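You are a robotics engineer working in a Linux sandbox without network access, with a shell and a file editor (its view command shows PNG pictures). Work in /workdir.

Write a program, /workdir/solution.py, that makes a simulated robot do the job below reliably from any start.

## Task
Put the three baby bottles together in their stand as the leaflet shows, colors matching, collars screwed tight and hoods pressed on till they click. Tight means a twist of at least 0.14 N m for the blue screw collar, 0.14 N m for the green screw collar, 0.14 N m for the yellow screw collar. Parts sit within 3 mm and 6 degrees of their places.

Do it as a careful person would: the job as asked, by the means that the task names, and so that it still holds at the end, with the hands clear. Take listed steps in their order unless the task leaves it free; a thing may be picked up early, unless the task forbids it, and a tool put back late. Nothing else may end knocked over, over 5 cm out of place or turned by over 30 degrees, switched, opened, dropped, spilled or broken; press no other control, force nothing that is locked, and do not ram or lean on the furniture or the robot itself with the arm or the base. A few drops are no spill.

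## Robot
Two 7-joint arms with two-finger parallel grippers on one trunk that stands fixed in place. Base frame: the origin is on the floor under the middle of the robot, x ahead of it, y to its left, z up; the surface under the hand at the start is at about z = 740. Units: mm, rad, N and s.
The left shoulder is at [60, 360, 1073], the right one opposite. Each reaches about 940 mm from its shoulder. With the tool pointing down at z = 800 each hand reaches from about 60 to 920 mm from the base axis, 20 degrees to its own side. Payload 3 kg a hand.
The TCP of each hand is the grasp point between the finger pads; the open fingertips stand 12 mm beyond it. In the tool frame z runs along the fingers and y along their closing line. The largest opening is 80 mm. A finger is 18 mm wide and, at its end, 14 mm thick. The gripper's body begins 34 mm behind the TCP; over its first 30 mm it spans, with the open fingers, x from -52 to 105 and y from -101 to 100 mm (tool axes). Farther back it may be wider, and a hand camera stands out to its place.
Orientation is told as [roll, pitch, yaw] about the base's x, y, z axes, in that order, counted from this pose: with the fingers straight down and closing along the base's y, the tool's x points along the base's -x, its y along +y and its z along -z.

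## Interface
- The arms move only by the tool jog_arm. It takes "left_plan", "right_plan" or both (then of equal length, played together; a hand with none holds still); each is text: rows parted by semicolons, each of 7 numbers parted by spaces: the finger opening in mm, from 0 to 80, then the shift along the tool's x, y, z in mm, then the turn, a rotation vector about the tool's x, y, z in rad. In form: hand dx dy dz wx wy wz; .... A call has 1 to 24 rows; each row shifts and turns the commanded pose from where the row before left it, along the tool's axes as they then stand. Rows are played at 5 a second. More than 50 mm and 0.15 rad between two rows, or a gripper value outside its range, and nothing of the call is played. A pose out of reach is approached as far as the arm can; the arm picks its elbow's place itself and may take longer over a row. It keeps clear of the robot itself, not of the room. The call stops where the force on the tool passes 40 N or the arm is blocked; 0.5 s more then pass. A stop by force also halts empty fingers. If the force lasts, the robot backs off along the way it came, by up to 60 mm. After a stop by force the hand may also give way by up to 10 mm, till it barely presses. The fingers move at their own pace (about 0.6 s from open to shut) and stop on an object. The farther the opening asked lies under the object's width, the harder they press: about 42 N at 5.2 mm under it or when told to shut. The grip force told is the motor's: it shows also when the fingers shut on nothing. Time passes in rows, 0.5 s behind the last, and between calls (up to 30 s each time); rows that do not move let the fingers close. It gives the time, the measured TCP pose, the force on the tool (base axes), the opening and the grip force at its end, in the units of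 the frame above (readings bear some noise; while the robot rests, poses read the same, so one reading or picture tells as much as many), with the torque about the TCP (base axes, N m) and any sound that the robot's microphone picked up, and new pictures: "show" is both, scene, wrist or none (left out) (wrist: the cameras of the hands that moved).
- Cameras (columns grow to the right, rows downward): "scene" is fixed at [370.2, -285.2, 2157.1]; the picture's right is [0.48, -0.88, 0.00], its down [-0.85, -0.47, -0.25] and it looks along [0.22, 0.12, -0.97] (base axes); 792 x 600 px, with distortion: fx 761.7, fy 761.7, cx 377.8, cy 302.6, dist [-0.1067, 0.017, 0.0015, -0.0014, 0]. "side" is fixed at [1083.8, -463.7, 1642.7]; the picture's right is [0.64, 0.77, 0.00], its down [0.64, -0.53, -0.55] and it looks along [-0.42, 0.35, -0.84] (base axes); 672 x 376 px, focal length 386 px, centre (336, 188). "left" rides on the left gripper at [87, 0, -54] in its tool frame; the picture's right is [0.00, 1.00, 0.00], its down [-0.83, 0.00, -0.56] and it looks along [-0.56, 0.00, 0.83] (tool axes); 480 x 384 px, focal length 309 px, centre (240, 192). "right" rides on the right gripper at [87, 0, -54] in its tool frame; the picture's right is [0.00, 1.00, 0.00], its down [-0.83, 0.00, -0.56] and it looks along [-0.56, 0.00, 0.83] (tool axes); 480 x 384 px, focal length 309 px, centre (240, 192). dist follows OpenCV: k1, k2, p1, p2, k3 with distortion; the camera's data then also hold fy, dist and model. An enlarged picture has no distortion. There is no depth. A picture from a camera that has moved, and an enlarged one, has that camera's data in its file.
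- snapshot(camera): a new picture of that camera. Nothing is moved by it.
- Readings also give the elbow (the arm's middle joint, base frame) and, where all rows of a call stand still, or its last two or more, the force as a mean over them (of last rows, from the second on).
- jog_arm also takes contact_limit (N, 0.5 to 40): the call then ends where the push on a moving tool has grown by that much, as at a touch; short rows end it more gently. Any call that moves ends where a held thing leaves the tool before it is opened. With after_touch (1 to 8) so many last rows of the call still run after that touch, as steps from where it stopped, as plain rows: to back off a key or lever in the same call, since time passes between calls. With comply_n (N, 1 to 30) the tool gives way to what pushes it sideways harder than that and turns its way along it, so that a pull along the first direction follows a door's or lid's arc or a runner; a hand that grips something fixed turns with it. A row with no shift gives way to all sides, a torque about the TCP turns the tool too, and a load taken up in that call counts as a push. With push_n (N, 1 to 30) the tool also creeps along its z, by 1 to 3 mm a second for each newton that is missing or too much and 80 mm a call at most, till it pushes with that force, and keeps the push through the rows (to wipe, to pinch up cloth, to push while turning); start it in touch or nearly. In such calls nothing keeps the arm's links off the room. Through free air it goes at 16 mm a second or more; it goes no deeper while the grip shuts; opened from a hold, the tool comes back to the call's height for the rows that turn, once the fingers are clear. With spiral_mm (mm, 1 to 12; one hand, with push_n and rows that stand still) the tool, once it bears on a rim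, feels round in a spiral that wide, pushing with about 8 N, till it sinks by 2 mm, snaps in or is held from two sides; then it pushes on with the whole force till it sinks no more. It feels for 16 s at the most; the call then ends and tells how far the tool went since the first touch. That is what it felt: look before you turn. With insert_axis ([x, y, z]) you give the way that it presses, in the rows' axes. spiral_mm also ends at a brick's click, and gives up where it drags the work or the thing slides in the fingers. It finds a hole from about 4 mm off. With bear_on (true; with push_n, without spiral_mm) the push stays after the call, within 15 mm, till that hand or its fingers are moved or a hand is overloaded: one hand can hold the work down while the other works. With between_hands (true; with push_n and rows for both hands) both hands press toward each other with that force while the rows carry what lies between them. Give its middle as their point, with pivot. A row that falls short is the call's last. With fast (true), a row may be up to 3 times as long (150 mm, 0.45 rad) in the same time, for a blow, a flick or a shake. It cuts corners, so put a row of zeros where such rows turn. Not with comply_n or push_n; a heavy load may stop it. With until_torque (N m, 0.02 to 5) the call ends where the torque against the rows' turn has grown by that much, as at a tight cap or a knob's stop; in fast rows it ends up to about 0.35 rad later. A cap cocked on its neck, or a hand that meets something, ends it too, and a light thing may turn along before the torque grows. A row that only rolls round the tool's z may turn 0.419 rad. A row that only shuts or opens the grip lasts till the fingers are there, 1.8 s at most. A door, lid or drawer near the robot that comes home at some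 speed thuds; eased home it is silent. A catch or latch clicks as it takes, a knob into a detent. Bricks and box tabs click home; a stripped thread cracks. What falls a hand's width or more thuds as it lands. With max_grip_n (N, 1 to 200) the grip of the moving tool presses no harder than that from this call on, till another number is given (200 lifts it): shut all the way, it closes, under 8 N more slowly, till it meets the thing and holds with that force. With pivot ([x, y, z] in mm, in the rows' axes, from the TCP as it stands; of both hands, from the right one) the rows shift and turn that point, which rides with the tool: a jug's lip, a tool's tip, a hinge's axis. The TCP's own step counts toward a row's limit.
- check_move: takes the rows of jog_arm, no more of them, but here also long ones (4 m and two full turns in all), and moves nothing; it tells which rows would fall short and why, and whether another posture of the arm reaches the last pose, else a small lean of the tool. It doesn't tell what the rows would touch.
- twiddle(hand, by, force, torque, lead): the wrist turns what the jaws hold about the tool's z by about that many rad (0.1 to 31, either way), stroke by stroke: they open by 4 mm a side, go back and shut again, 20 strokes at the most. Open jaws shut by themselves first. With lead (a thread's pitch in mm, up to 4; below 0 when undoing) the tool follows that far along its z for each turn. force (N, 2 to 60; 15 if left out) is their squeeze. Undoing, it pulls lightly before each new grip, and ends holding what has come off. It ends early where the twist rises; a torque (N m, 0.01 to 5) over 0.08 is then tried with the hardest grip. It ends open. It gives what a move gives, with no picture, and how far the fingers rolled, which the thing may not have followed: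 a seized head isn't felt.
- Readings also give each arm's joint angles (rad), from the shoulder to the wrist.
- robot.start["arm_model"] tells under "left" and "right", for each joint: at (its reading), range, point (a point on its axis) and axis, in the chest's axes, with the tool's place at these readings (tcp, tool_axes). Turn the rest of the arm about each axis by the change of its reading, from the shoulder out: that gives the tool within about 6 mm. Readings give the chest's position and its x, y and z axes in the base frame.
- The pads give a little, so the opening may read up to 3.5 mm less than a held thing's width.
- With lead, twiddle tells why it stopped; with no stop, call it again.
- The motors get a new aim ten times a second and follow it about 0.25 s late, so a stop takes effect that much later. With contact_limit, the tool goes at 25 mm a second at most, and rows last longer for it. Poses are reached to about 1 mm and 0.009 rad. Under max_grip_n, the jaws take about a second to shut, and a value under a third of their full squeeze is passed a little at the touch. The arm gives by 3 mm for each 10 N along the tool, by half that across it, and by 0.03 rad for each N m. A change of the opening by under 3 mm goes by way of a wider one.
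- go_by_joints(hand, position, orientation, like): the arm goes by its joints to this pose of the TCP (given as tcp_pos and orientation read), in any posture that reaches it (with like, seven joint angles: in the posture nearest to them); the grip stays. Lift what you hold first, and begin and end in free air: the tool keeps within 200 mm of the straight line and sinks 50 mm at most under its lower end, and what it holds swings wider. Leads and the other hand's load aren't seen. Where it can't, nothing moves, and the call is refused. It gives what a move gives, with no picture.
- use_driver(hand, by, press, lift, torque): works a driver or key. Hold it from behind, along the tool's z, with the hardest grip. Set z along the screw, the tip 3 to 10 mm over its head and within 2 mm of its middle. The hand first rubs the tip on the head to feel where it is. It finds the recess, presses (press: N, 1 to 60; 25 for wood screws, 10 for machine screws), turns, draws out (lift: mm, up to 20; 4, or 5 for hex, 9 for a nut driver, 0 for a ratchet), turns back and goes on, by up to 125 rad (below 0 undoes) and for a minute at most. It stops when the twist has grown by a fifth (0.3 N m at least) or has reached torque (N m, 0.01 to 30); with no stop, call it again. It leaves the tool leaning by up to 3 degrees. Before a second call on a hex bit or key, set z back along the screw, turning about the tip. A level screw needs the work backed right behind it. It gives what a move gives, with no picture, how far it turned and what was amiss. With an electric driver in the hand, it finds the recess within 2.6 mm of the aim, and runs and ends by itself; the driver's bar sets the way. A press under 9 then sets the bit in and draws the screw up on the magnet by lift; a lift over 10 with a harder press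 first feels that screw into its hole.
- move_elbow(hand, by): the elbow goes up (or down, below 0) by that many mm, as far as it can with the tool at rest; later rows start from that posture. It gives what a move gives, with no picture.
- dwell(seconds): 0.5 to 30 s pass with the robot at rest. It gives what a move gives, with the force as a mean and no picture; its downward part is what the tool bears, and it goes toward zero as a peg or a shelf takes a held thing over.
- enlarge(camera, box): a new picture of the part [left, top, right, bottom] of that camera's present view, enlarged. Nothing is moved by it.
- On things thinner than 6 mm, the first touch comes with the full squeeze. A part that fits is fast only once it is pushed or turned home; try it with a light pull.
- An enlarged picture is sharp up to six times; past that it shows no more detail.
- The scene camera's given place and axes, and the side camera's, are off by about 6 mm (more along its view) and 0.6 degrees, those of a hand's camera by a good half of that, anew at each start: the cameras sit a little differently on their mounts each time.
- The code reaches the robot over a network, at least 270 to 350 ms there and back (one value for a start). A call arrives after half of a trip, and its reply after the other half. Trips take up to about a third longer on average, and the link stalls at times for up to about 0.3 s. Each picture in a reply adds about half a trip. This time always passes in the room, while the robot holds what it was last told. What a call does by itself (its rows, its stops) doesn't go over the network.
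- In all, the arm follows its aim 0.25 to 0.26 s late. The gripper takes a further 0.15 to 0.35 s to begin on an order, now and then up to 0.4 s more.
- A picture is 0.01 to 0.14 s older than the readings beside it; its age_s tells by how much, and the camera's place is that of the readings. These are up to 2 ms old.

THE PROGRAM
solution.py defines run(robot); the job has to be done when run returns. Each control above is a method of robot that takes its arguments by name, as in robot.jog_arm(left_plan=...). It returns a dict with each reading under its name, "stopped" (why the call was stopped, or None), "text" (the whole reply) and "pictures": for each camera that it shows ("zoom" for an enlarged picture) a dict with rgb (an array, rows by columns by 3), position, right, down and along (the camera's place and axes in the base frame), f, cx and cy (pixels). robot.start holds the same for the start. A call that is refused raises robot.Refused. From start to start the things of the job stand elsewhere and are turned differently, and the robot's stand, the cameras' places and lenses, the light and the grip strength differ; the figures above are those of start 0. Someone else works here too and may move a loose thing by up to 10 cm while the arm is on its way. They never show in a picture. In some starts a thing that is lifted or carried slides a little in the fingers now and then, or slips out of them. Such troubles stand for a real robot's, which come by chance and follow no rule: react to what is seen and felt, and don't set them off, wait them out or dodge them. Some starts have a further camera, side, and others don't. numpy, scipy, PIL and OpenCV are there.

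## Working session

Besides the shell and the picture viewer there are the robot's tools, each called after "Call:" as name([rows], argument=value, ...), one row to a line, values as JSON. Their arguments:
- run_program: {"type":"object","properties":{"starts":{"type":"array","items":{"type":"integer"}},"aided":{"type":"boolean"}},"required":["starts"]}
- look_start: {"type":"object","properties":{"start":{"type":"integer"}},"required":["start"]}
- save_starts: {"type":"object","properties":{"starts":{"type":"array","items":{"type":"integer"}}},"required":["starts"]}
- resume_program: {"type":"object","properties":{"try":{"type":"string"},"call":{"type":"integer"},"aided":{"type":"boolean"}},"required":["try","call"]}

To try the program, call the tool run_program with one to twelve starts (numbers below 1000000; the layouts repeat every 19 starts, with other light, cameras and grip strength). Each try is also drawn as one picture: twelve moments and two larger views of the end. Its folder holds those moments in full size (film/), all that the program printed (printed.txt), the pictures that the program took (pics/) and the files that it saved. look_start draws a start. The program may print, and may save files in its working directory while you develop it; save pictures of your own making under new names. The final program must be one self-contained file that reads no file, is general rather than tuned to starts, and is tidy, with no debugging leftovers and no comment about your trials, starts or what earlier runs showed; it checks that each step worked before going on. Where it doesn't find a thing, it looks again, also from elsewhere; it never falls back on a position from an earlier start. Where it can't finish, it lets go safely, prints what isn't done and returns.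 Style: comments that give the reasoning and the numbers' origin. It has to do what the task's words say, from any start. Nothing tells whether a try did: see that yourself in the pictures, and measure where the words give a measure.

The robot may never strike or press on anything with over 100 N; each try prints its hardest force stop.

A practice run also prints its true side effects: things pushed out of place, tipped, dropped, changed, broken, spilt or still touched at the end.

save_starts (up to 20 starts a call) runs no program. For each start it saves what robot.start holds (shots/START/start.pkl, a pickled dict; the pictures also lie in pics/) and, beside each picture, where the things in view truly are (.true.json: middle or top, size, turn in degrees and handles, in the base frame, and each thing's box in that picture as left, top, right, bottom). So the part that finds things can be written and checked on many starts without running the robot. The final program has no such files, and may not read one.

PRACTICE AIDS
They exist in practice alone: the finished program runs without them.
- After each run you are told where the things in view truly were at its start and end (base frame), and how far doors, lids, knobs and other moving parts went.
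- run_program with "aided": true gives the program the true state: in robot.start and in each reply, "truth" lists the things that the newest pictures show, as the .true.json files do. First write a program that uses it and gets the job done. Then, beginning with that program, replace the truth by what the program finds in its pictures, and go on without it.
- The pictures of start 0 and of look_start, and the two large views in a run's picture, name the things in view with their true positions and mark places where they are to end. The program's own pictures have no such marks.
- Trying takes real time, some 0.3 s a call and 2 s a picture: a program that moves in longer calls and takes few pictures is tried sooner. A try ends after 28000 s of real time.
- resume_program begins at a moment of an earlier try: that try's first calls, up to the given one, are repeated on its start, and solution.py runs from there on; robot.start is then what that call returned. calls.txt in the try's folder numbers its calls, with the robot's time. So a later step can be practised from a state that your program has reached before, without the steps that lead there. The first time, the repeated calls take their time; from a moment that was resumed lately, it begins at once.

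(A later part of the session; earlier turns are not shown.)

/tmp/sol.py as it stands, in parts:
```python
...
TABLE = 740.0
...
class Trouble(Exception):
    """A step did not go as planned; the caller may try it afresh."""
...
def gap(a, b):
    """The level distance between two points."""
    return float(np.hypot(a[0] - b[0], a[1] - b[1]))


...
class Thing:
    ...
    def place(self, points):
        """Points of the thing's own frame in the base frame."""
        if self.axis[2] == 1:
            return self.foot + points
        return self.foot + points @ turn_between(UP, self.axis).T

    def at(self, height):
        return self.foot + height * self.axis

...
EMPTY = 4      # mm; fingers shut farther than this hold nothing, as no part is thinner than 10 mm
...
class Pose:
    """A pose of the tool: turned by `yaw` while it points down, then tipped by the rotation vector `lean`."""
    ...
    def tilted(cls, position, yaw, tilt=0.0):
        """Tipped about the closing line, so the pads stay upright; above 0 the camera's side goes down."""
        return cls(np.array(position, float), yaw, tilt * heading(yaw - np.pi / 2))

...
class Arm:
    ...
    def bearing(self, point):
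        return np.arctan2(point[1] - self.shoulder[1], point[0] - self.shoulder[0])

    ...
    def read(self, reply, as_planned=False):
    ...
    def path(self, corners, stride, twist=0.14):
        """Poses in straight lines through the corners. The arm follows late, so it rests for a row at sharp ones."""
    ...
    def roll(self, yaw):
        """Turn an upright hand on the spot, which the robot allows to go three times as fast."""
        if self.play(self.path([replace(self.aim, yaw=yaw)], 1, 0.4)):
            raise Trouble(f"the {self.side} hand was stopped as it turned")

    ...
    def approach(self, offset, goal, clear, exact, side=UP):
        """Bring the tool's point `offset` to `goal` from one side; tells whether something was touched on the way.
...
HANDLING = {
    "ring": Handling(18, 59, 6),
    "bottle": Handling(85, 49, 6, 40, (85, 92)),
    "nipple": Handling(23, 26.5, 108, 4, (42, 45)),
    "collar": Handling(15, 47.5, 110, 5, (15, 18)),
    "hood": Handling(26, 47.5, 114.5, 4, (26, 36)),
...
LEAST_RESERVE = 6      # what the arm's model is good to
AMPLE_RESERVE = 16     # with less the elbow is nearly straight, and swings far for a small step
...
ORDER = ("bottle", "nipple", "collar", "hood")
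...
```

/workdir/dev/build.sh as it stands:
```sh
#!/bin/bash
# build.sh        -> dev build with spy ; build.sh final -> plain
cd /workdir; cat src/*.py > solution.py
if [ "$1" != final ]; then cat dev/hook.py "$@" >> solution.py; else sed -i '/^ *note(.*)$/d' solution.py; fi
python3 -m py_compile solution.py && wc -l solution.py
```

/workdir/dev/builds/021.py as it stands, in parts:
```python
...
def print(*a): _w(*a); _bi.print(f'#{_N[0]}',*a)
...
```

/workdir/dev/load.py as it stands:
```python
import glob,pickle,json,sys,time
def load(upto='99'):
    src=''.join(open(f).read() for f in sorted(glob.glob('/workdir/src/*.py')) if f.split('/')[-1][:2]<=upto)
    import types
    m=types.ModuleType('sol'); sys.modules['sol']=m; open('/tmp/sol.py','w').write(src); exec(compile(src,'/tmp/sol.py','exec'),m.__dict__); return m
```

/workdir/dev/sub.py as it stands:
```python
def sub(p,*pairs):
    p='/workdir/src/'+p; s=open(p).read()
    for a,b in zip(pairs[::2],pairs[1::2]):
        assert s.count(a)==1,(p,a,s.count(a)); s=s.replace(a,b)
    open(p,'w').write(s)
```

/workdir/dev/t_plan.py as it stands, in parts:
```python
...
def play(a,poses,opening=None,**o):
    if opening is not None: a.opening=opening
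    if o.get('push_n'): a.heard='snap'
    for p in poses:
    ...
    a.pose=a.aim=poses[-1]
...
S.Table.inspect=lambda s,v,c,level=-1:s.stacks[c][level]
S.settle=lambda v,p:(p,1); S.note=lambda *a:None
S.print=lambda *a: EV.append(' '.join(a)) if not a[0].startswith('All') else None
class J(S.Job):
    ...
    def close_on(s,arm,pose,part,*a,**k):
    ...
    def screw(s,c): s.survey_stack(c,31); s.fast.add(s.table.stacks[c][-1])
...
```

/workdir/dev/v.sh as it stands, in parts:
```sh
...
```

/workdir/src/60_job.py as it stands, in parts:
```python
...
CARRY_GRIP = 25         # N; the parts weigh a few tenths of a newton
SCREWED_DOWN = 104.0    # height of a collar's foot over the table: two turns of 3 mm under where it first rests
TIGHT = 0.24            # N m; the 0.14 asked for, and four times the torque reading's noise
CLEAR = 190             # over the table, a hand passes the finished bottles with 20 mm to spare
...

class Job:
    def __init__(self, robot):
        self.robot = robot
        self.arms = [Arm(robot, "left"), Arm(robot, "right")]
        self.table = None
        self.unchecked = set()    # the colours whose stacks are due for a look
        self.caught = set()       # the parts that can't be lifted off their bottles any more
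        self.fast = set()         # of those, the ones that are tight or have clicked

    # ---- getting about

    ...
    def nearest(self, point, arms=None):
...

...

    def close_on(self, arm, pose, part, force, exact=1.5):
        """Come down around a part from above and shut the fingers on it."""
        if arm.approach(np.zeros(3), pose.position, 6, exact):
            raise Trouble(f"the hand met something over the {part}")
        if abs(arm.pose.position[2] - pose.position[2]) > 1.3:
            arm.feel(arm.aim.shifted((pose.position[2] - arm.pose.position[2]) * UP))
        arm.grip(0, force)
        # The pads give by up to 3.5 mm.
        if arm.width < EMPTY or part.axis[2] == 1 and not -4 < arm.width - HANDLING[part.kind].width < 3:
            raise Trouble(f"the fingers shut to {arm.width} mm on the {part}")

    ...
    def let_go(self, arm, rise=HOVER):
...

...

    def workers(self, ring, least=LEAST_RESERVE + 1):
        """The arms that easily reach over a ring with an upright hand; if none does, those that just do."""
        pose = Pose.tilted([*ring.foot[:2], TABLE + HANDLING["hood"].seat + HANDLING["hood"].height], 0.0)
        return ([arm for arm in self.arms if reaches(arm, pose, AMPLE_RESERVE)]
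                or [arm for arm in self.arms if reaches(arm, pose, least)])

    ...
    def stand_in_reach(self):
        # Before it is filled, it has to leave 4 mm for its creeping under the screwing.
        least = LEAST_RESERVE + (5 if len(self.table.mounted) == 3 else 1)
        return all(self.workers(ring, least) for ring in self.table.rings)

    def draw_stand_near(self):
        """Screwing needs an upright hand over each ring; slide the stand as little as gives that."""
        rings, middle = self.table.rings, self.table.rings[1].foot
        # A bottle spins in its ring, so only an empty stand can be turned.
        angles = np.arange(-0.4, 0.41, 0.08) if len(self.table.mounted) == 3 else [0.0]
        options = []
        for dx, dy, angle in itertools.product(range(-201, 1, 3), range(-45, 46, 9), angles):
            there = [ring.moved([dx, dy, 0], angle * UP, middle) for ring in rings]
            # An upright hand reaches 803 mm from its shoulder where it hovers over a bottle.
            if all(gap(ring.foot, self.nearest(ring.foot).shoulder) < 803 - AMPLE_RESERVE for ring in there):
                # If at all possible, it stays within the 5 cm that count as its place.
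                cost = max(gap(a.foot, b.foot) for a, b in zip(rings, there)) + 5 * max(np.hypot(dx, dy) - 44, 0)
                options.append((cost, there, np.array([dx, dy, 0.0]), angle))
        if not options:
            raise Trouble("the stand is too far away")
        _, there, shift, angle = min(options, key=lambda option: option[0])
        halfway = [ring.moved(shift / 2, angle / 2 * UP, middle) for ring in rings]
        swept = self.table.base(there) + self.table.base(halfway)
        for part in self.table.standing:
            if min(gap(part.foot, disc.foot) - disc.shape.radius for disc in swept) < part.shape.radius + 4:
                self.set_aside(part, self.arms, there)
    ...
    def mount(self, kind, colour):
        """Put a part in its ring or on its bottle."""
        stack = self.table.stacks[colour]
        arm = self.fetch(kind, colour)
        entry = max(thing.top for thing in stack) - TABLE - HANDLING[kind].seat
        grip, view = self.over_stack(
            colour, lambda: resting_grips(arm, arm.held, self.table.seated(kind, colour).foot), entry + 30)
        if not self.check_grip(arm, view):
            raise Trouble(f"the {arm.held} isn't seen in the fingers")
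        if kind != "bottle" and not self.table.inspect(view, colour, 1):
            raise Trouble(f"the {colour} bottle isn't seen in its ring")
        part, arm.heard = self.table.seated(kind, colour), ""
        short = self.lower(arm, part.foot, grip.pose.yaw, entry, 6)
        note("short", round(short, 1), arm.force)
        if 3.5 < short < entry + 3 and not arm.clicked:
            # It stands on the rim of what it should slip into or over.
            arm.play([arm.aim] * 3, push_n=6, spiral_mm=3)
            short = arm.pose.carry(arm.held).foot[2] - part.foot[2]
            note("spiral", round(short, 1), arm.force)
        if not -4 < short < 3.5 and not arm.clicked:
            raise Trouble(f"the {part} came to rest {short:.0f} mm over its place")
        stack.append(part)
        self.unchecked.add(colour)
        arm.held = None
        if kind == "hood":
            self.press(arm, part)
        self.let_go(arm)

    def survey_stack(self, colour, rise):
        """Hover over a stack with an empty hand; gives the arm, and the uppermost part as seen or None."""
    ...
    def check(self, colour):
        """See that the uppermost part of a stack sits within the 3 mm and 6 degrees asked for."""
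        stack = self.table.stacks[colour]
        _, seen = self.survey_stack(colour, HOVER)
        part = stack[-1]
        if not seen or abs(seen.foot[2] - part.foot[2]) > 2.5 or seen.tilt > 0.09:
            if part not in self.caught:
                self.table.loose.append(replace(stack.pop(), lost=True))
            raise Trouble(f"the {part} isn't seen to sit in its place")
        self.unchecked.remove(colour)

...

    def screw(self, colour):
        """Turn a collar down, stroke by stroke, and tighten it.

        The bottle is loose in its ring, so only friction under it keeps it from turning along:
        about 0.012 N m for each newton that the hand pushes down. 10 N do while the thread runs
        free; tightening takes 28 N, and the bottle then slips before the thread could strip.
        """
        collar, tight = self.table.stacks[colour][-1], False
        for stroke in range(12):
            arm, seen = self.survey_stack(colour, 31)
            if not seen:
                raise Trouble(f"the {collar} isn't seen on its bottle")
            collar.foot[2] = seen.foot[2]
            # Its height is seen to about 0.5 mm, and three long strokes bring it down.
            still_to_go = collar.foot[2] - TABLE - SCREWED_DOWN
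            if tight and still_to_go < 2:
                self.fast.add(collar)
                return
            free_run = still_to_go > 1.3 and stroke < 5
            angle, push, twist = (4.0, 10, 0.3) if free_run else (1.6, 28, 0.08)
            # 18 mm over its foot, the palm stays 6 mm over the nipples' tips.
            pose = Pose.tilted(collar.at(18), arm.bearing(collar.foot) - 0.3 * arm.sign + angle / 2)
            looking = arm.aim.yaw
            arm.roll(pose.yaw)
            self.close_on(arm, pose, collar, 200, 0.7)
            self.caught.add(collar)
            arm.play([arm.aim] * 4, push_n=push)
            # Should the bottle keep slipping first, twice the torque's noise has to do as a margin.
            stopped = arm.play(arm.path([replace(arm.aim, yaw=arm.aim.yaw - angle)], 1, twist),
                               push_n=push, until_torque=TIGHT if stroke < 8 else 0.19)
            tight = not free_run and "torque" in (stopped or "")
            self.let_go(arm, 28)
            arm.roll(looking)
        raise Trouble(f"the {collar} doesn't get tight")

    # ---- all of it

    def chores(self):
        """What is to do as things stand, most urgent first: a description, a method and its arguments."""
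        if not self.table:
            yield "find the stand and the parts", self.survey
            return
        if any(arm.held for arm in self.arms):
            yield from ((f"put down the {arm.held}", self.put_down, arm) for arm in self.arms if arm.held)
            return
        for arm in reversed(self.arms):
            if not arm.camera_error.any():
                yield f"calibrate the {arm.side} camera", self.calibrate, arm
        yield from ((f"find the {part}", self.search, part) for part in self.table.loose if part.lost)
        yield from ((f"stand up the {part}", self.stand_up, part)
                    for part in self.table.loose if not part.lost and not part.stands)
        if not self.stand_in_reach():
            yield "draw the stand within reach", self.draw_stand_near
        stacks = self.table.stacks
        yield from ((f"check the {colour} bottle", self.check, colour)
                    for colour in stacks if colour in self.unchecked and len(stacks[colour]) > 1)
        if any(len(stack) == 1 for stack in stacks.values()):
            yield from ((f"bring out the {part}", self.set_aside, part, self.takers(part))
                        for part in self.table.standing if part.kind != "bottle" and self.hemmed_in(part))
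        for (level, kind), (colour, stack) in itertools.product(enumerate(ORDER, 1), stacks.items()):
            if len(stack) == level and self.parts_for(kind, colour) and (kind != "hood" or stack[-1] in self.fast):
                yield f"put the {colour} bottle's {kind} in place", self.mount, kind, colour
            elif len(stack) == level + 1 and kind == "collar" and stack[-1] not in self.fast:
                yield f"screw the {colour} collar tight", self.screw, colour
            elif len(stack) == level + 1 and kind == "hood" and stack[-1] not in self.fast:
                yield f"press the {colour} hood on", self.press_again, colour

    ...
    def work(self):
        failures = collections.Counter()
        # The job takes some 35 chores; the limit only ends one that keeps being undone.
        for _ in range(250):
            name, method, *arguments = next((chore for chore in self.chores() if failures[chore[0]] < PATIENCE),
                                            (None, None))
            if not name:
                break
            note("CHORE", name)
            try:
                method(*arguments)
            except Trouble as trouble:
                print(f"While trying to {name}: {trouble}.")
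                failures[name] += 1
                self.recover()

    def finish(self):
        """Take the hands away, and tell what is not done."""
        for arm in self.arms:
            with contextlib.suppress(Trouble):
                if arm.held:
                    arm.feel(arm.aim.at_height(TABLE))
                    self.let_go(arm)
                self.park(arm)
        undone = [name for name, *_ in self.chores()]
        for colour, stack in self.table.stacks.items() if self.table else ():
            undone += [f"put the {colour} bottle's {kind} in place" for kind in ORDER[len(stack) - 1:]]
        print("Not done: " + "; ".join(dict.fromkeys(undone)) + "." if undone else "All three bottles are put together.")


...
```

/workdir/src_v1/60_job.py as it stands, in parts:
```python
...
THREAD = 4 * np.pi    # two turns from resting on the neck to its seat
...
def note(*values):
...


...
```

```bash
cd /workdir/dev; python3 - <<'EOF'
from sub import sub
s=open('/workdir/src/60_job.py').read()
a=s.index('    def screw(self, colour):'); b=s.index('    # ---- all of it')
s=s[:a]+'''    def screw(self, colour):
        """Turn a collar down, stroke by stroke, and tighten it.

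        The bottle is loose in its ring, so only friction under it keeps it from turning along:
        about 0.012 N m for each newton that the hand pushes down. 10 N do while the thread runs
        free; tightening takes 28 N, and the bottle then slips before the thread could strip.
        """
        collar, stops = self.table.stacks[colour][-1], 0
        for stroke in range(14):
            arm, seen = self.survey_stack(colour, 34)
            if not seen:
                raise Trouble(f"the {collar} isn't seen on its bottle")
            # A picture tells its height up to 2 mm off, but how that has changed to 0.4 mm.
            sunk = np.clip(self.first_seen.setdefault(collar, seen.foot[2]) - seen.foot[2], 0, THREAD)
            collar.foot[2] = TABLE + HANDLING["collar"].seat - sunk
            # The twist has to show twice, from fresh grips, as a jolt of the hand can mimic it once.
            if stops >= 2 and sunk > THREAD - 2:
                self.fast.add(collar)
                return
            # Three long strokes bring it to within 0.3 mm of its seat.
            free_run = sunk < THREAD - 1.3 and stroke < 5
            angle, push, twist = (4.0, 10, 0.3) if free_run else (1.6, 28, 0.08)
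            # The fingertips take its narrow top, 2 mm over the ribbed band. That is a ledge for them to push on;
            # on the band they could slide down until the palm met the nipples' tips.
            pose = Pose.tilted(collar.at(10.5 + 2 + 12), arm.bearing(collar.foot) - 0.3 * arm.sign + angle / 2)
            looking = arm.aim.yaw
            arm.roll(pose.yaw)
            self.close_on(arm, pose, collar, 200, 0.7, width=40)
            self.caught.add(collar)
            arm.play([arm.aim] * 4, push_n=push)
            # Should the bottle keep slipping first, twice the torque's noise has to do as a margin.
            stopped = arm.play(arm.path([replace(arm.aim, yaw=arm.aim.yaw - angle)], 1, twist),
                               push_n=push, until_torque=TIGHT if stroke < 8 else 0.19)
            stops = stops + 1 if not free_run and "torque" in (stopped or "") else 0
            self.let_go(arm, 24)
            arm.roll(looking)
        raise Trouble(f"the {collar} doesn't get tight")

'''+s[b:]
open('/workdir/src/60_job.py','w').write(s)
sub('60_job.py',
'''SCREWED_DOWN = 104.0    # height of a collar's foot over the table: two turns of 3 mm under where it first rests
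''','''THREAD = 6.0            # how far a collar goes down from where it first rests: two turns of 3 mm
''',
'''        self.fast = set()         # of those, the ones that are tight or have clicked
''','''        self.fast = set()         # of those, the ones that are tight or have clicked
        self.first_seen = {}      # each collar's height in the picture before its first stroke
''',
'''    def close_on(self, arm, pose, part, force, exact=1.5):
        """Come down around a part from above and shut the fingers on it."""
        if arm.approach(np.zeros(3), pose.position, 6, exact):
            raise Trouble(f"the hand met something over the {part}")
        if abs(arm.pose.position[2] - pose.position[2]) > 1.3:
''','''    def close_on(self, arm, pose, part, force, exact=1.5, width=None):
        """Come down around a part from above, to within `exact` mm, and shut the fingers on it."""
        if arm.approach(np.zeros(3), pose.position, 6, exact):
            raise Trouble(f"the hand met something over the {part}")
        if abs(arm.pose.position[2] - pose.position[2]) > max(exact - 0.2, 0.8):
''',
'''        if arm.width < EMPTY or part.axis[2] == 1 and not -4 < arm.width - HANDLING[part.kind].width < 3:
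''','''        if arm.width < EMPTY or part.axis[2] == 1 and not -4 < arm.width - (width or HANDLING[part.kind].width) < 3:
''',
'''        if not -4 < short < 3.5 and not arm.clicked:
            raise''','''        # A few mm may be only that it has slid in the fingers, and a collar that has met its thread
        # would lift the bottle with it. So it is let go all the same, and the next look tells.
        if short > 10 and not arm.clicked:
            raise''',
'''        if not seen or abs(seen.foot[2] - part.foot[2]) > 2.5 or seen.tilt > 0.09:
''','''        # It can't sit too low, so that side is left to the picture's error.
        if not seen or not -4 < seen.foot[2] - part.foot[2] < 2.5 or seen.tilt > 0.09:
''',
'''            if all(gap(ring.foot, self.nearest(ring.foot).shoulder) < 803 - AMPLE_RESERVE for ring in there):
                # If at all possible, it stays within the 5 cm that count as its place.
                cost = max(gap(a.foot, b.foot) for a, b in zip(rings, there)) + 5 * max(np.hypot(dx, dy) - 44, 0)
''','''            reserve = 803 - max(gap(ring.foot, self.nearest(ring.foot).shoulder) for ring in there)
            if reserve > LEAST_RESERVE + 5:
                # If at all possible, it stays well within the 5 cm that count as its place.
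                cost = (max(gap(a.foot, b.foot) for a, b in zip(rings, there))
                        + 4 * max(AMPLE_RESERVE - reserve, 0) + 8 * max(np.hypot(dx, dy) - 42, 0))
''',
'''                yield f"put the {colour} bottle's {kind} in place", self.mount, kind, colour
''','''                yield mounting(kind, colour), self.mount, kind, colour
''',
'''            undone += [f"put the {colour} bottle's {kind} in place" for kind in ORDER[len(stack) - 1:]]
''','''            undone += [mounting(kind, colour) for kind in ORDER[len(stack) - 1:]]
''',
'''class Job:
''','''def mounting(kind, colour):
    return f"put the {colour} bottle in its ring" if kind == "bottle" else f"put the {kind} on the {colour} bottle"


class Job:
''',
'''            except Trouble as trouble:
                print(f"While trying to {name}: {trouble}.")
''','''            except (Trouble, ValueError, cv2.error) as trouble:    # a picture that shows nothing can upset a fit
                print(f"While trying to {name}: {trouble}.")
                note(_tb.format_exc() if not isinstance(trouble, Trouble) else "")
''')
EOF
sed -i 's/^S.settle=lambda/import traceback; S._tb=traceback; S.settle=lambda/' t_plan.py; python3 t_plan.py 0 5 6 8 9; grep -h stand /workdir/dev/truth.txt | cut -c1-150 | head -20
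```

```text
0 21s aNr t0.30 room13; aN->676,-126; gRl t0.30 room5; STAND [-42.   0.] -0.08; gB->634,-168; bCr t0.15 room17; bC->648,-140; gHr t0.15 room46; gH->648,-140; yH->662,126
5 22s gRr t0.15 room6; STAND [-21.  -9.] 0.00; bB->662,140; aN->620,182; gC->662,126; bH->718,56; yH->620,182
6 24s aN->662,-294; gRr t0.00 room6; STAND [-39. -27.] 0.40; While trying to draw the stand within reach: the stand is still too far away.; STAND [-6.  0.] 0.00; bBl t0.15 room46; bB->704,84; bCr t0.70 room16; bC->830,-462; yH->662,126
8 26s gB->746,-308; gRr t0.15 room6; STAND [-33. -18.] 0.08; bB->662,28; aNr t0.48 room13; aN->690,-126; aN->718,56; gCl t0.30 room20; gC->732,28; yC->676,112; bHl t0.40 room46; bH->676,112; yH->662,126
9 24s gRl t0.00 room6; STAND [-15.   9.] -0.08; gB->606,-196; yB->718,-56; aN->648,-140; aN->606,-196; bCr t0.40 room46; bC->648,-140; gH->564,-224
    baby bottle stand [819.0, 38.0, 754.0] [236.0, 84.0, 28.0] -87.0 0 [740.0, 768.0]
    baby bottle stand [698.0, -123.0, 754.0] [236.0, 84.0, 28.0] -89.0 0 [740.0, 768.0]
    baby bottle stand [755.0, -34.0, 754.0] [236.0, 84.0, 28.0] -94.0 0 [740.0, 768.0]
    baby bottle stand [707.0, -40.0, 754.0] [236.0, 84.0, 28.0] -103.0 0 [740.0, 768.0]
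    baby bottle stand [747.0, -113.0, 754.0] [236.0, 84.0, 28.0] -102.0 0 [740.0, 768.0]
    baby bottle stand [815.0, -128.0, 754.0] [236.0, 84.0, 28.0] 95.0 0 [740.0, 768.0]
    baby bottle stand [791.0, -87.0, 754.0] [236.0, 84.0, 28.0] 40.0 0 [740.0, 768.0]
    baby bottle stand [726.0, -170.0, 754.0] [236.0, 84.0, 28.0] -94.0 0 [740.0, 768.0]
    baby bottle stand [825.0, -143.0, 754.0] [236.0, 84.0, 28.0] -98.0 0 [740.0, 768.0]
    baby bottle stand [800.0, 120.0, 754.0] [236.0, 84.0, 28.0] -86.0 0 [740.0, 768.0]
    baby bottle stand [755.0, 138.0, 754.0] [236.0, 84.0, 28.0] -93.0 0 [740.0, 768.0]
    baby bottle stand [737.0, -14.0, 754.0] [236.0, 84.0, 28.0] -90.0 0 [740.0, 768.0]
    baby bottle stand [700.0, -180.0, 754.0] [236.0, 84.0, 28.0] -90.0 0 [740.0, 768.0]
    baby bottle stand [703.0, 18.0, 754.0] [236.0, 84.0, 28.0] -90.0 0 [740.0, 768.0]
    baby bottle stand [733.0, -69.0, 754.0] [236.0, 84.0, 28.0] -92.0 0 [740.0, 768.0]
    baby bottle stand [756.0, -77.0, 754.0] [236.0, 84.0, 28.0] -96.0 0 [740.0, 768.0]
    baby bottle stand [707.0, -30.0, 754.0] [236.0, 84.0, 28.0] -95.0 0 [740.0, 768.0]
    baby bottle stand [700.0, 20.0, 754.0] [236.0, 84.0, 28.0] -90.0 0 [740.0, 768.0]
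    baby bottle stand [737.0, -6.0, 754.0] [236.0, 84.0, 28.0] -93.0 0 [740.0, 768.0]
```

```bash
cd /workdir; ls runs/019_start6 runs/021_start6; for r in runs/018_start? runs/019_start?; do echo $r $(grep -o "stand \[[^]]*\] t[0-9]* y[-0-9]*" $r/full.txt | tail -1); done; cat runs/019_start6/printed.txt | tail -8
```

```text
runs/019_start6:
calls.txt
film
film.png
full.txt
log.pkl
pics
printed.txt
solution.py

runs/021_start6:
calls.txt
film
film.png
full.txt
log.pkl
pics
printed.txt
solution.py
runs/018_start0
runs/018_start1
runs/018_start2
runs/018_start3
runs/018_start4
runs/018_start5
runs/018_start6
runs/018_start7
runs/019_start0 stand [781, 36, 754] t0 y-93
runs/019_start1 stand [700, -122, 754] t0 y-89
runs/019_start2
runs/019_start3 stand [711, -41, 754] t0 y-104
runs/019_start4 stand [747, -112, 754] t0 y-103
runs/019_start5 stand [794, -137, 754] t0 y95
runs/019_start6 stand [705, -100, 754] t0 y40
runs/019_start7
#126 Trouble: the right arm was stopped in row 6 (right hand): the arm was blocked (forearm on something outside); the commanded pose is now the measured one.
#128 Not done: yellow bottle: gave up
#171 Trouble: the right arm was stopped in row 2 (right hand): the arm was blocked (forearm on something outside); the commanded pose is now the measured one.
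#177 Trouble: the right arm was stopped in row 7 (right hand): the arm was blocked (forearm on something outside); the commanded pose is now the measured one.
#184 Trouble: the right arm was stopped in row 3 (right hand): the arm was blocked (forearm on something outside); the commanded pose is now the measured one.
#190 Trouble: the right arm was stopped in row 6 (right hand): the arm was blocked (forearm on something outside); the commanded pose is now the measured one.
#192 Not done: blue collar: gave up
#280 cpu 37 wall 707grep: runs/018_start0/full.txt: No such file or directory
grep: runs/018_start1/full.txt: No such file or directory
grep: runs/018_start2/full.txt: No such file or directory
grep: runs/018_start3/full.txt: No such file or directory
grep: runs/018_start4/full.txt: No such file or directory
grep: runs/018_start5/full.txt: No such file or directory
grep: runs/018_start6/full.txt: No such file or directory
grep: runs/018_start7/full.txt: No such file or directory
```

```bash
cd /workdir/dev; python3 - <<'EOF'
from sub import sub
sub('60_job.py',
'''        # Before it is filled, it has to leave 4 mm for its creeping under the screwing.
        least = LEAST_RESERVE + (5 if len(self.table.mounted) == 3 else 1)
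''','''        # Before it is filled, it has to leave 3 mm for its creeping under the screwing.
        least = LEAST_RESERVE + (3 if len(self.table.mounted) == 3 else 0)
''',
'least=LEAST_RESERVE + 1):','least=LEAST_RESERVE):',
'np.arange(-0.4, 0.41, 0.08)','np.linspace(-0.44, 0.44, 9)',
'range(-45, 46, 9), angles','range(-42, 43, 6), angles')
EOF
python3 t_plan.py 0 5 6 8 9; ./build.sh; cp ../solution.py builds/022.py
```

```text
0 19s aNr t0.30 room13; aN->690,-126; gRl t0.30 room5; STAND [-39.   6.] -0.11; gB->634,-168; bCr t0.15 room17; bC->648,-140; gHr t0.15 room46; gH->648,-140; yH->662,126
5 22s gRr t0.15 room6; STAND [-21.  -6.] 0.00; bB->662,140; aN->620,182; gC->662,126; bH->718,56; yH->620,182
6 23s aN->662,-294; gRr t0.00 room6; STAND [-39. -24.] 0.44; bBl t0.15 room46; bB->704,84; bCr t0.70 room16; bC->830,-462; yH->662,126
8 23s gRr t0.15 room6; STAND [-15. -12.] 0.33; bB->662,28; aN->718,56; gCl t0.30 room20; gC->732,28; yC->676,112; bHl t0.40 room46; bH->676,112; yH->662,126
9 25s gRl t0.00 room6; STAND [-3. 12.] -0.22; gB->606,-196; yB->732,-42; aN->648,-140; aN->606,-196; bCr t0.40 room46; bC->648,-140; gH->564,-224
2007 solution.py
```

```bash
cd /workdir/dev; python3 - <<'EOF'
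from sub import sub
sub('60_job.py','(3 if len(self.table.mounted) == 3 else 0)','(3 if len(self.table.mounted) == 3 else 1)','least=LEAST_RESERVE):','least=LEAST_RESERVE + 1):')
EOF
./build.sh; cp ../solution.py builds/022.py
```

```text
2007 solution.py
```

Call:
run_program(starts=[0,1,2,6], aided=true)

```text
start 0: the program ran to its end; ended at 1213 s after 569 calls; force stops 0; side effects: none; picture: runs/022_start0/film.png
truly, at the start (base frame, mm): baby bottle stand middle [819.0, 38.0, 754.0], turned -87.0 degrees; blue baby bottle middle [684.0, 11.0, 794.0], turned 75.0 degrees; bottle nipple middle [771.0, 361.0, 761.0], turned 119.0 degrees; green baby bottle middle [649.0, -361.0, 794.0], turned 85.0 degrees; bottle nipple middle [617.0, -72.0, 761.0], turned -179.0 degrees; yellow baby bottle middle [846.0, -256.0, 794.0], turned 40.0 degrees; bottle nipple middle [715.0, -59.0, 761.0], turned -53.0 degrees; blue screw collar middle [845.0, -378.0, 748.0], turned 158.0 degrees; blue bottle hood middle [698.0, 362.0, 762.0], turned 64.0 degrees; green screw collar middle [610.0, -2.0, 748.0], turned 77.0 degrees; green bottle hood middle [849.0, -460.0, 762.0], turned -156.0 degrees; yellow screw collar middle [740.0, -291.0, 748.0], turned 5.0 degrees; yellow bottle hood middle [709.0, 195.0, 762.0], turned 107.0 degrees
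truly, at the end (base frame, mm): baby bottle stand middle [780.0, 37.0, 754.0], turned -95.0 degrees; blue baby bottle middle [787.0, 113.0, 800.0], turned 67.0 degrees; bottle nipple middle [782.0, 37.0, 869.0], turned 89.0 degrees; green baby bottle middle [781.0, 37.0, 800.0], turned 69.0 degrees; bottle nipple middle [787.0, 112.0, 869.0], turned -172.0 degrees; yellow baby bottle middle [774.0, -39.0, 800.0], turned 71.0 degrees; bottle nipple middle [774.0, -40.0, 869.0], turned -61.0 degrees; blue screw collar middle [787.0, 113.0, 852.0], turned -169.0 degrees; blue bottle hood middle [787.0, 113.0, 877.0], turned 27.0 degrees; green screw collar middle [781.0, 37.0, 852.0], turned 48.0 degrees; green bottle hood middle [781.0, 37.0, 877.0], turned -137.0 degrees; yellow screw collar middle [774.0, -39.0, 852.0], turned 28.0 degrees; yellow bottle hood middle [774.0, -39.0, 877.0], turned 94.0 degrees
#116 While trying to put the yellow bottle in its ring: the left arm fell short of its goal.
#569 All three bottles are put together.
#569 cpu 65 wall 1694

start 1: the program ran to its end; ended at 1640 s after 772 calls; force stops 0; side effects: none; picture: runs/022_start1/film.png
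truly, at the start (base frame, mm): baby bottle stand middle [698.0, -123.0, 754.0], turned -89.0 degrees; blue baby bottle middle [588.0, -111.0, 794.0], turned -167.0 degrees; bottle nipple middle [601.0, 41.0, 761.0], turned 58.0 degrees; green baby bottle middle [811.0, -176.0, 794.0], turned -81.0 degrees; bottle nipple middle [778.0, -32.0, 761.0], turned -165.0 degrees; yellow baby bottle middle [734.0, -469.0, 794.0], turned 36.0 degrees; bottle nipple middle [611.0, -188.0, 761.0], turned 147.0 degrees; blue screw collar middle [593.0, -353.0, 748.0], turned 143.0 degrees; blue bottle hood middle [650.0, 347.0, 762.0], turned -50.0 degrees; green screw collar middle [811.0, 196.0, 748.0], turned 15.0 degrees; green bottle hood middle [581.0, -268.0, 762.0], turned 172.0 degrees; yellow screw collar middle [784.0, -351.0, 748.0], turned 96.0 degrees; yellow bottle hood middle [561.0, 162.0, 762.0], turned -49.0 degrees
truly, at the end (base frame, mm): baby bottle stand middle [700.0, -121.0, 754.0], turned -90.0 degrees; blue baby bottle middle [699.0, -52.0, 803.0], turned -177.0 degrees; bottle nipple middle [697.0, -65.0, 871.0], turned 44.0 degrees; green baby bottle middle [701.0, -122.0, 800.0], turned -49.0 degrees; yellow baby bottle middle [701.0, -197.0, 800.0], turned 96.0 degrees; bottle nipple middle [701.0, -122.0, 869.0], turned 133.0 degrees; blue screw collar middle [697.0, -61.0, 854.0], turned -140.0 degrees; blue bottle hood middle [774.0, 56.0, 762.0], turned -56.0 degrees; green screw collar middle [701.0, -122.0, 852.0], turned 9.0 degrees; green bottle hood middle [701.0, -122.0, 877.0], turned -161.0 degrees; yellow screw collar middle [701.0, -197.0, 852.0], turned 140.0 degrees; yellow bottle hood middle [701.0, -197.0, 877.0], turned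 -55.0 degrees
#272 EVENT [676, 112, 748, 0] -> green collar [693, 169, 748] t0
#273 EVENT [693, 169, 748, 0] -> green collar [701, 194, 748] t0
#282 While trying to put the collar on the green bottle: the green collar was not where it had been.
#486 EVENT [698, -45, 800, 0] -> blue bottle [699, -53, 803] t10
#486 EVENT [698, -45, 852, 0] -> blue collar [699, -62, 854] t10
#486 EVENT [697, -45, 869, 0] -> nipple [699, -66, 871] t11
#488 While trying to put the hood on the blue bottle: the blue bottle isn't seen in its ring.
#502 While trying to check the blue bottle: the blue collar isn't seen to sit in its place.
#506 While trying to check the blue bottle: the blue collar isn't seen to sit in its place.
#510 While trying to check the blue bottle: the blue collar isn't seen to sit in its place.
#514 While trying to check the blue bottle: the blue collar isn't seen to sit in its place.
#518 While trying to check the blue bottle: the blue collar isn't seen to sit in its place.
#522 While trying to check the blue bottle: the blue collar isn't seen to sit in its place.
#526 While trying to check the blue bottle: the blue collar isn't seen to sit in its place.
#530 While trying to check the blue bottle: the blue collar isn't seen to sit in its place.
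#547 While trying to put the hood on the blue bottle: the blue bottle isn't seen in its ring.
#575 While trying to put the hood on the blue bottle: the blue bottle isn't seen in its ring.
#602 While trying to put the hood on the blue bottle: the blue bottle isn't seen in its ring.
#628 While trying to put the hood on the blue bottle: the blue bottle isn't seen in its ring.
#655 While trying to put the hood on the blue bottle: the blue bottle isn't seen in its ring.
#681 While trying to put the hood on the blue bottle: the blue bottle isn't seen in its ring.
#707 While trying to put the hood on the blue bottle: the blue bottle isn't seen in its ring.
#772 Not done: check the blue bottle; put the hood on the blue bottle.
#772 cpu 87 wall 2215

start 2: the program ran to its end; ended at 1128 s after 530 calls; force stops 0; side effects: none; picture: runs/022_start2/film.png
truly, at the start (base frame, mm): baby bottle stand middle [755.0, -34.0, 754.0], turned -94.0 degrees; blue baby bottle middle [760.0, 300.0, 794.0], turned -9.0 degrees; bottle nipple middle [685.0, 404.0, 761.0], turned -3.0 degrees; green baby bottle middle [813.0, -238.0, 794.0], turned -145.0 degrees; bottle nipple middle [601.0, 93.0, 761.0], turned -111.0 degrees; yellow baby bottle middle [759.0, -332.0, 794.0], turned -1.0 degrees; bottle nipple middle [854.0, -25.0, 761.0], turned -45.0 degrees; blue screw collar middle [659.0, -310.0, 748.0], turned -39.0 degrees; blue bottle hood middle [677.0, 313.0, 762.0], turned 156.0 degrees; green screw collar middle [614.0, 205.0, 748.0], turned -106.0 degrees; green bottle hood middle [619.0, -190.0, 762.0], turned -68.0 degrees; yellow screw collar middle [614.0, -83.0, 748.0], turned 81.0 degrees; yellow bottle hood middle [841.0, 171.0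, 762.0], turned -7.0 degrees
truly, at the end (base frame, mm): baby bottle stand middle [758.0, -34.0, 754.0], turned -94.0 degrees; blue baby bottle middle [763.0, 42.0, 800.0], turned -71.0 degrees; bottle nipple middle [763.0, 41.0, 869.0], turned -73.0 degrees; green baby bottle middle [757.0, -34.0, 800.0], turned -111.0 degrees; bottle nipple middle [758.0, -34.0, 869.0], turned -133.0 degrees; yellow baby bottle middle [753.0, -110.0, 800.0], turned 12.0 degrees; bottle nipple middle [753.0, -109.0, 869.0], turned 110.0 degrees; blue screw collar middle [763.0, 42.0, 852.0], turned -91.0 degrees; blue bottle hood middle [763.0, 42.0, 877.0], turned 112.0 degrees; green screw collar middle [757.0, -34.0, 852.0], turned -116.0 degrees; green bottle hood middle [757.0, -34.0, 877.0], turned -51.0 degrees; yellow screw collar middle [753.0, -110.0, 852.0], turned 76.0 degrees; yellow bottle hood middle [753.0, -110.0, 877.0], turned 0.0 degrees
#158 EVENT [614, -83, 748, 0] -> yellow collar [624, 3, 748] t0
#160 While trying to put the collar on the yellow bottle: the fingers shut to 0.0 mm on the yellow collar.
#181 While trying to put the collar on the yellow bottle: the yellow collar was not where it had been.
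#530 All three bottles are put together.
#530 cpu 59 wall 1562

start 6: the program ran to its end; ended at 1246 s after 639 calls; force stops 0; side effects: none; picture: runs/022_start6/film.png
truly, at the start (base frame, mm): baby bottle stand middle [791.0, -87.0, 754.0], turned 40.0 degrees; blue baby bottle middle [818.0, 79.0, 794.0], turned -77.0 degrees; bottle nipple middle [713.0, -244.0, 761.0], turned -127.0 degrees; green baby bottle middle [836.0, -382.0, 794.0], turned 177.0 degrees; bottle nipple middle [757.0, -413.0, 761.0], turned 174.0 degrees; yellow baby bottle middle [747.0, -339.0, 794.0], turned -71.0 degrees; bottle nipple middle [609.0, -238.0, 761.0], turned 135.0 degrees; blue screw collar middle [926.0, -485.0, 748.0], turned 58.0 degrees; blue bottle hood middle [642.0, 169.0, 762.0], turned 67.0 degrees; green screw collar middle [625.0, 37.0, 748.0], turned 97.0 degrees; green bottle hood middle [743.0, -495.0, 762.0], turned 69.0 degrees; yellow screw collar middle [580.0, -486.0, 748.0], turned 98.0 degrees; yellow bottle hood middle [706.0, 295.0, 762.0], turned -58.0 degrees
truly, at the end (base frame, mm): baby bottle stand middle [747.0, -115.0, 754.0], turned 60.0 degrees; blue baby bottle middle [710.0, -181.0, 800.0], turned -106.0 degrees; bottle nipple middle [747.0, -115.0, 869.0], turned -102.0 degrees; green baby bottle middle [747.0, -114.0, 800.0], turned -165.0 degrees; bottle nipple middle [785.0, -48.0, 869.0], turned -162.0 degrees; yellow baby bottle middle [785.0, -48.0, 800.0], turned -55.0 degrees; bottle nipple middle [711.0, -180.0, 869.0], turned 130.0 degrees; blue screw collar middle [710.0, -181.0, 852.0], turned -2.0 degrees; blue bottle hood middle [710.0, -181.0, 877.0], turned 52.0 degrees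; green screw collar middle [747.0, -114.0, 852.0], turned 69.0 degrees; green bottle hood middle [747.0, -114.0, 877.0], turned 100.0 degrees; yellow screw collar middle [785.0, -48.0, 852.0], turned 128.0 degrees; yellow bottle hood middle [785.0, -48.0, 877.0], turned -92.0 degrees
#59 While trying to draw the stand within reach: the stand is still too far away.
#206 EVENT [757, -413, 776, 0] -> nipple [764, -314, 761] t0
#206 While trying to put the nipple on the yellow bottle: the nipple slipped in the right hand.
#639 All three bottles are put together.
#639 cpu 72 wall 1818
```

```bash
cd /workdir; dev/v.sh 22_1 470 503 250
```

```text
#470 screw/work r n=22 {push_n: 28,until_torque: 0.24} p=[702.6,-196.7,869.0] o=[0.003,-0.009,1.262] F=[-0.8,-0.7,3.2] Tz=0.01 w=40.5 STOP r3 torque grew by the amount asked
#471 release/let_go r n=2 p=[702.4,-196.6,869.1] o=[0.003,-0.009,1.262] F=[-0.2,-0.1,0.2] Tz=-0.01 w=40.5
#472 grip/release r n=1 {g: 200} p=[702.4,-196.6,869.1] o=[0.003,-0.009,1.262] F=[-0.7,0.1,-0.2] Tz=-0.04 w=54.7
#473 move/let_go r n=4 p=[703.2,-196.8,892.6] o=[0.003,-0.009,1.262] F=[-0.4,0.1,0.4] Tz=-0.03 w=54.7
#474 roll/screw r n=3 p=[703.3,-196.8,892.8] o=[0.004,-0.011,0.887] F=[-0.4,-1.1,-0.2] Tz=-0.03 w=54.7
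#475 move/go r n=8 p=[702.0,-197.2,893.2] o=[-0.002,0.0,0.878] F=[-0.3,0.1,-0.5] Tz=0.01 w=61.6
#476 pic r
 stand {blue: np.float64(0.89),green: np.float64(0.98),yellow: np.float64(0.85)} [0.4 0.5] 0.004
 inspect yellow collar [ 0.14 -0.1 0. -0.05 -2.34 -0.01 -0.01] [0.74 1. ] 1.5
 CHORE put the hood on the blue bottle
#477 move/park r n=14 p=[418.1,-518.5,1030.6] o=[-0.004,-0.002,0.002] F=[1.1,0.1,-0.5] Tz=0.03 w=61.6
#478 move/go l n=12 p=[647.2,343.5,837.3] o=[0.0,-0.005,-0.059] F=[-0.9,-0.9,0.3] Tz=0.01 w=61.3
#479 pic l
#480 feel/approach l n=8 cl4 p=[652.9,347.9,785.3] o=[0.0,-0.007,-0.059] F=[-1.4,0.2,0.3] Tz=-0.03 w=61.3
#481 feel/approach l n=3 cl4 p=[650.8,348.0,780.4] o=[0.0,-0.007,-0.059] F=[0.4,-0.3,0.4] Tz=0.0 w=61.3
#482 feel/approach l n=7 cl4 p=[649.3,347.0,765.2] o=[0.0,-0.005,-0.059] F=[-0.6,-0.3,0.5] Tz=0.0 w=61.3
#483 grip/close_on l n=1 {g: 25} p=[649.2,346.9,765.2] o=[0.0,-0.005,-0.059] F=[0.0,0.0,1.5] Tz=0.01 w=47.8
#484 pic l
 held [-1.2 0.8 25.2] [0.3 0.5 0. ] 0.93
#485 move/pick l n=3 p=[648.4,347.1,778.8] o=[0.0,-0.005,-0.059] F=[-0.5,-0.4,0.2] Tz=0.0 w=48.0 | blue hood [649,347,776] t0
#486 move/go l n=24 p=[697.4,-44.0,930.9] o=[0.002,-0.007,-0.601] F=[0.4,1.5,0.8] Tz=0.04 w=41.8
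EVENT [698,-45,800,0] -> blue bottle [699,-53,803] t10
EVENT [698,-45,852,0] -> blue collar [699,-62,854] t10
EVENT [697,-45,869,0] -> nipple [699,-66,871] t11 | blue bottle [699,-53,803] t10 | blue collar [699,-62,854] t10 | nipple [699,-66,871] t11 | blue hood [694,-42,908] t7
#487 move/go l n=4 p=[697.7,-45.1,946.9] o=[0.0,-0.009,-0.601] F=[-0.3,-0.1,-0.1] Tz=0.03 w=41.8 | blue hood [694,-42,924] t9
#488 pic l
 stand {blue: np.float64(0.7),green: np.float64(0.66),yellow: np.float64(0.8)} [-1. 0.6] 0.005
 grip [3.5,-0.16,5.81,0.0,0.08] [0.32]
 grip [-11.25] [0.11]
 inspect blue bottle [0.79 3.52 0. 0. 0. 0. 0. ] [0.18] 4.8
While trying to put the hood on the blue bottle: the blue bottle isnt seen in its ring.

#489 dwell {seconds: 1}
#490 move/recover r n=2 p=[418.4,-518.8,1030.6] o=[-0.004,-0.002,0.002] F=[0.2,-0.6,0.3] Tz=-0.01 w=61.6
 CHORE put down the blue hood
#491 move/go l n=14 p=[650.8,68.4,841.3] o=[0.004,-0.082,-0.496] F=[0.5,0.6,0.6] Tz=0.03 w=41.8 | blue hood [648,70,818] t5
#492 pic l
 grip [1.41,-0.15,14.12,0.0,0.08] [1.]
 grip [-14.99] [0.78]
#493 move/lower l n=3 p=[650.2,68.5,840.9] o=[0.011,-0.162,-0.496] F=[-0.1,-0.4,0.9] Tz=-0.01 w=41.8 | blue hood [649,69,818] t1
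#494 feel/approach l n=6 cl4 p=[648.5,68.8,806.1] o=[0.011,-0.162,-0.496] F=[0.4,-0.4,0.1] Tz=0.0 w=41.8 | blue hood [648,70,782] t1
#495 feel/approach l n=8 cl4 p=[647.7,69.5,788.1] o=[0.011,-0.162,-0.496] F=[0.7,-0.4,0.4] Tz=0.01 w=41.8 | blue hood [647,70,765] t1
#496 feel/lower l n=21 cl3 p=[647.8,69.4,785.7] o=[0.011,-0.162,-0.496] F=[-0.5,-0.2,0.2] Tz=0.0 w=41.8 STOP r3 force | blue hood [647,70,762] t1
 put 0.3 0.0
#497 grip/release l n=1 {g: 200} p=[647.9,69.6,785.7] o=[0.011,-0.162,-0.496] F=[-0.6,0.9,0.2] Tz=0.05 w=56.3
#498 move/let_go l n=6 p=[648.3,69.5,856.3] o=[0.011,-0.162,-0.496] F=[0.0,-0.1,-0.3] Tz=-0.03 w=56.3
#499 pic l
 CHORE check the blue bottle
#500 move/park l n=16 p=[419.5,521.0,1029.4] o=[-0.001,-0.002,0.003] F=[-0.3,-0.4,0.4] Tz=0.04 w=56.3
#501 move/go r n=17 p=[695.5,-44.0,929.5] o=[0.0,0.0,0.793] F=[0.6,-0.3,0.3] Tz=0.03 w=61.6
#502 pic r
 stand {blue: np.float64(0.76),green: np.float64(0.99),yellow: np.float64(0.4)} [0.8 0.1] -0.004
 inspect blue collar [ 0.37 -6.14 0.02 -0.03 -0.35 0.01 -0.01] [0.31 0.04] 5.1
While trying to check the blue bottle: the blue collar isnt seen to sit in its place.

#503 move/recover l n=2 p=[419.4,521.4,1029.5] o=[-0.001,-0.002,0.003] F=[0.3,0.5,0.2] Tz=0.01 w=56.3
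```

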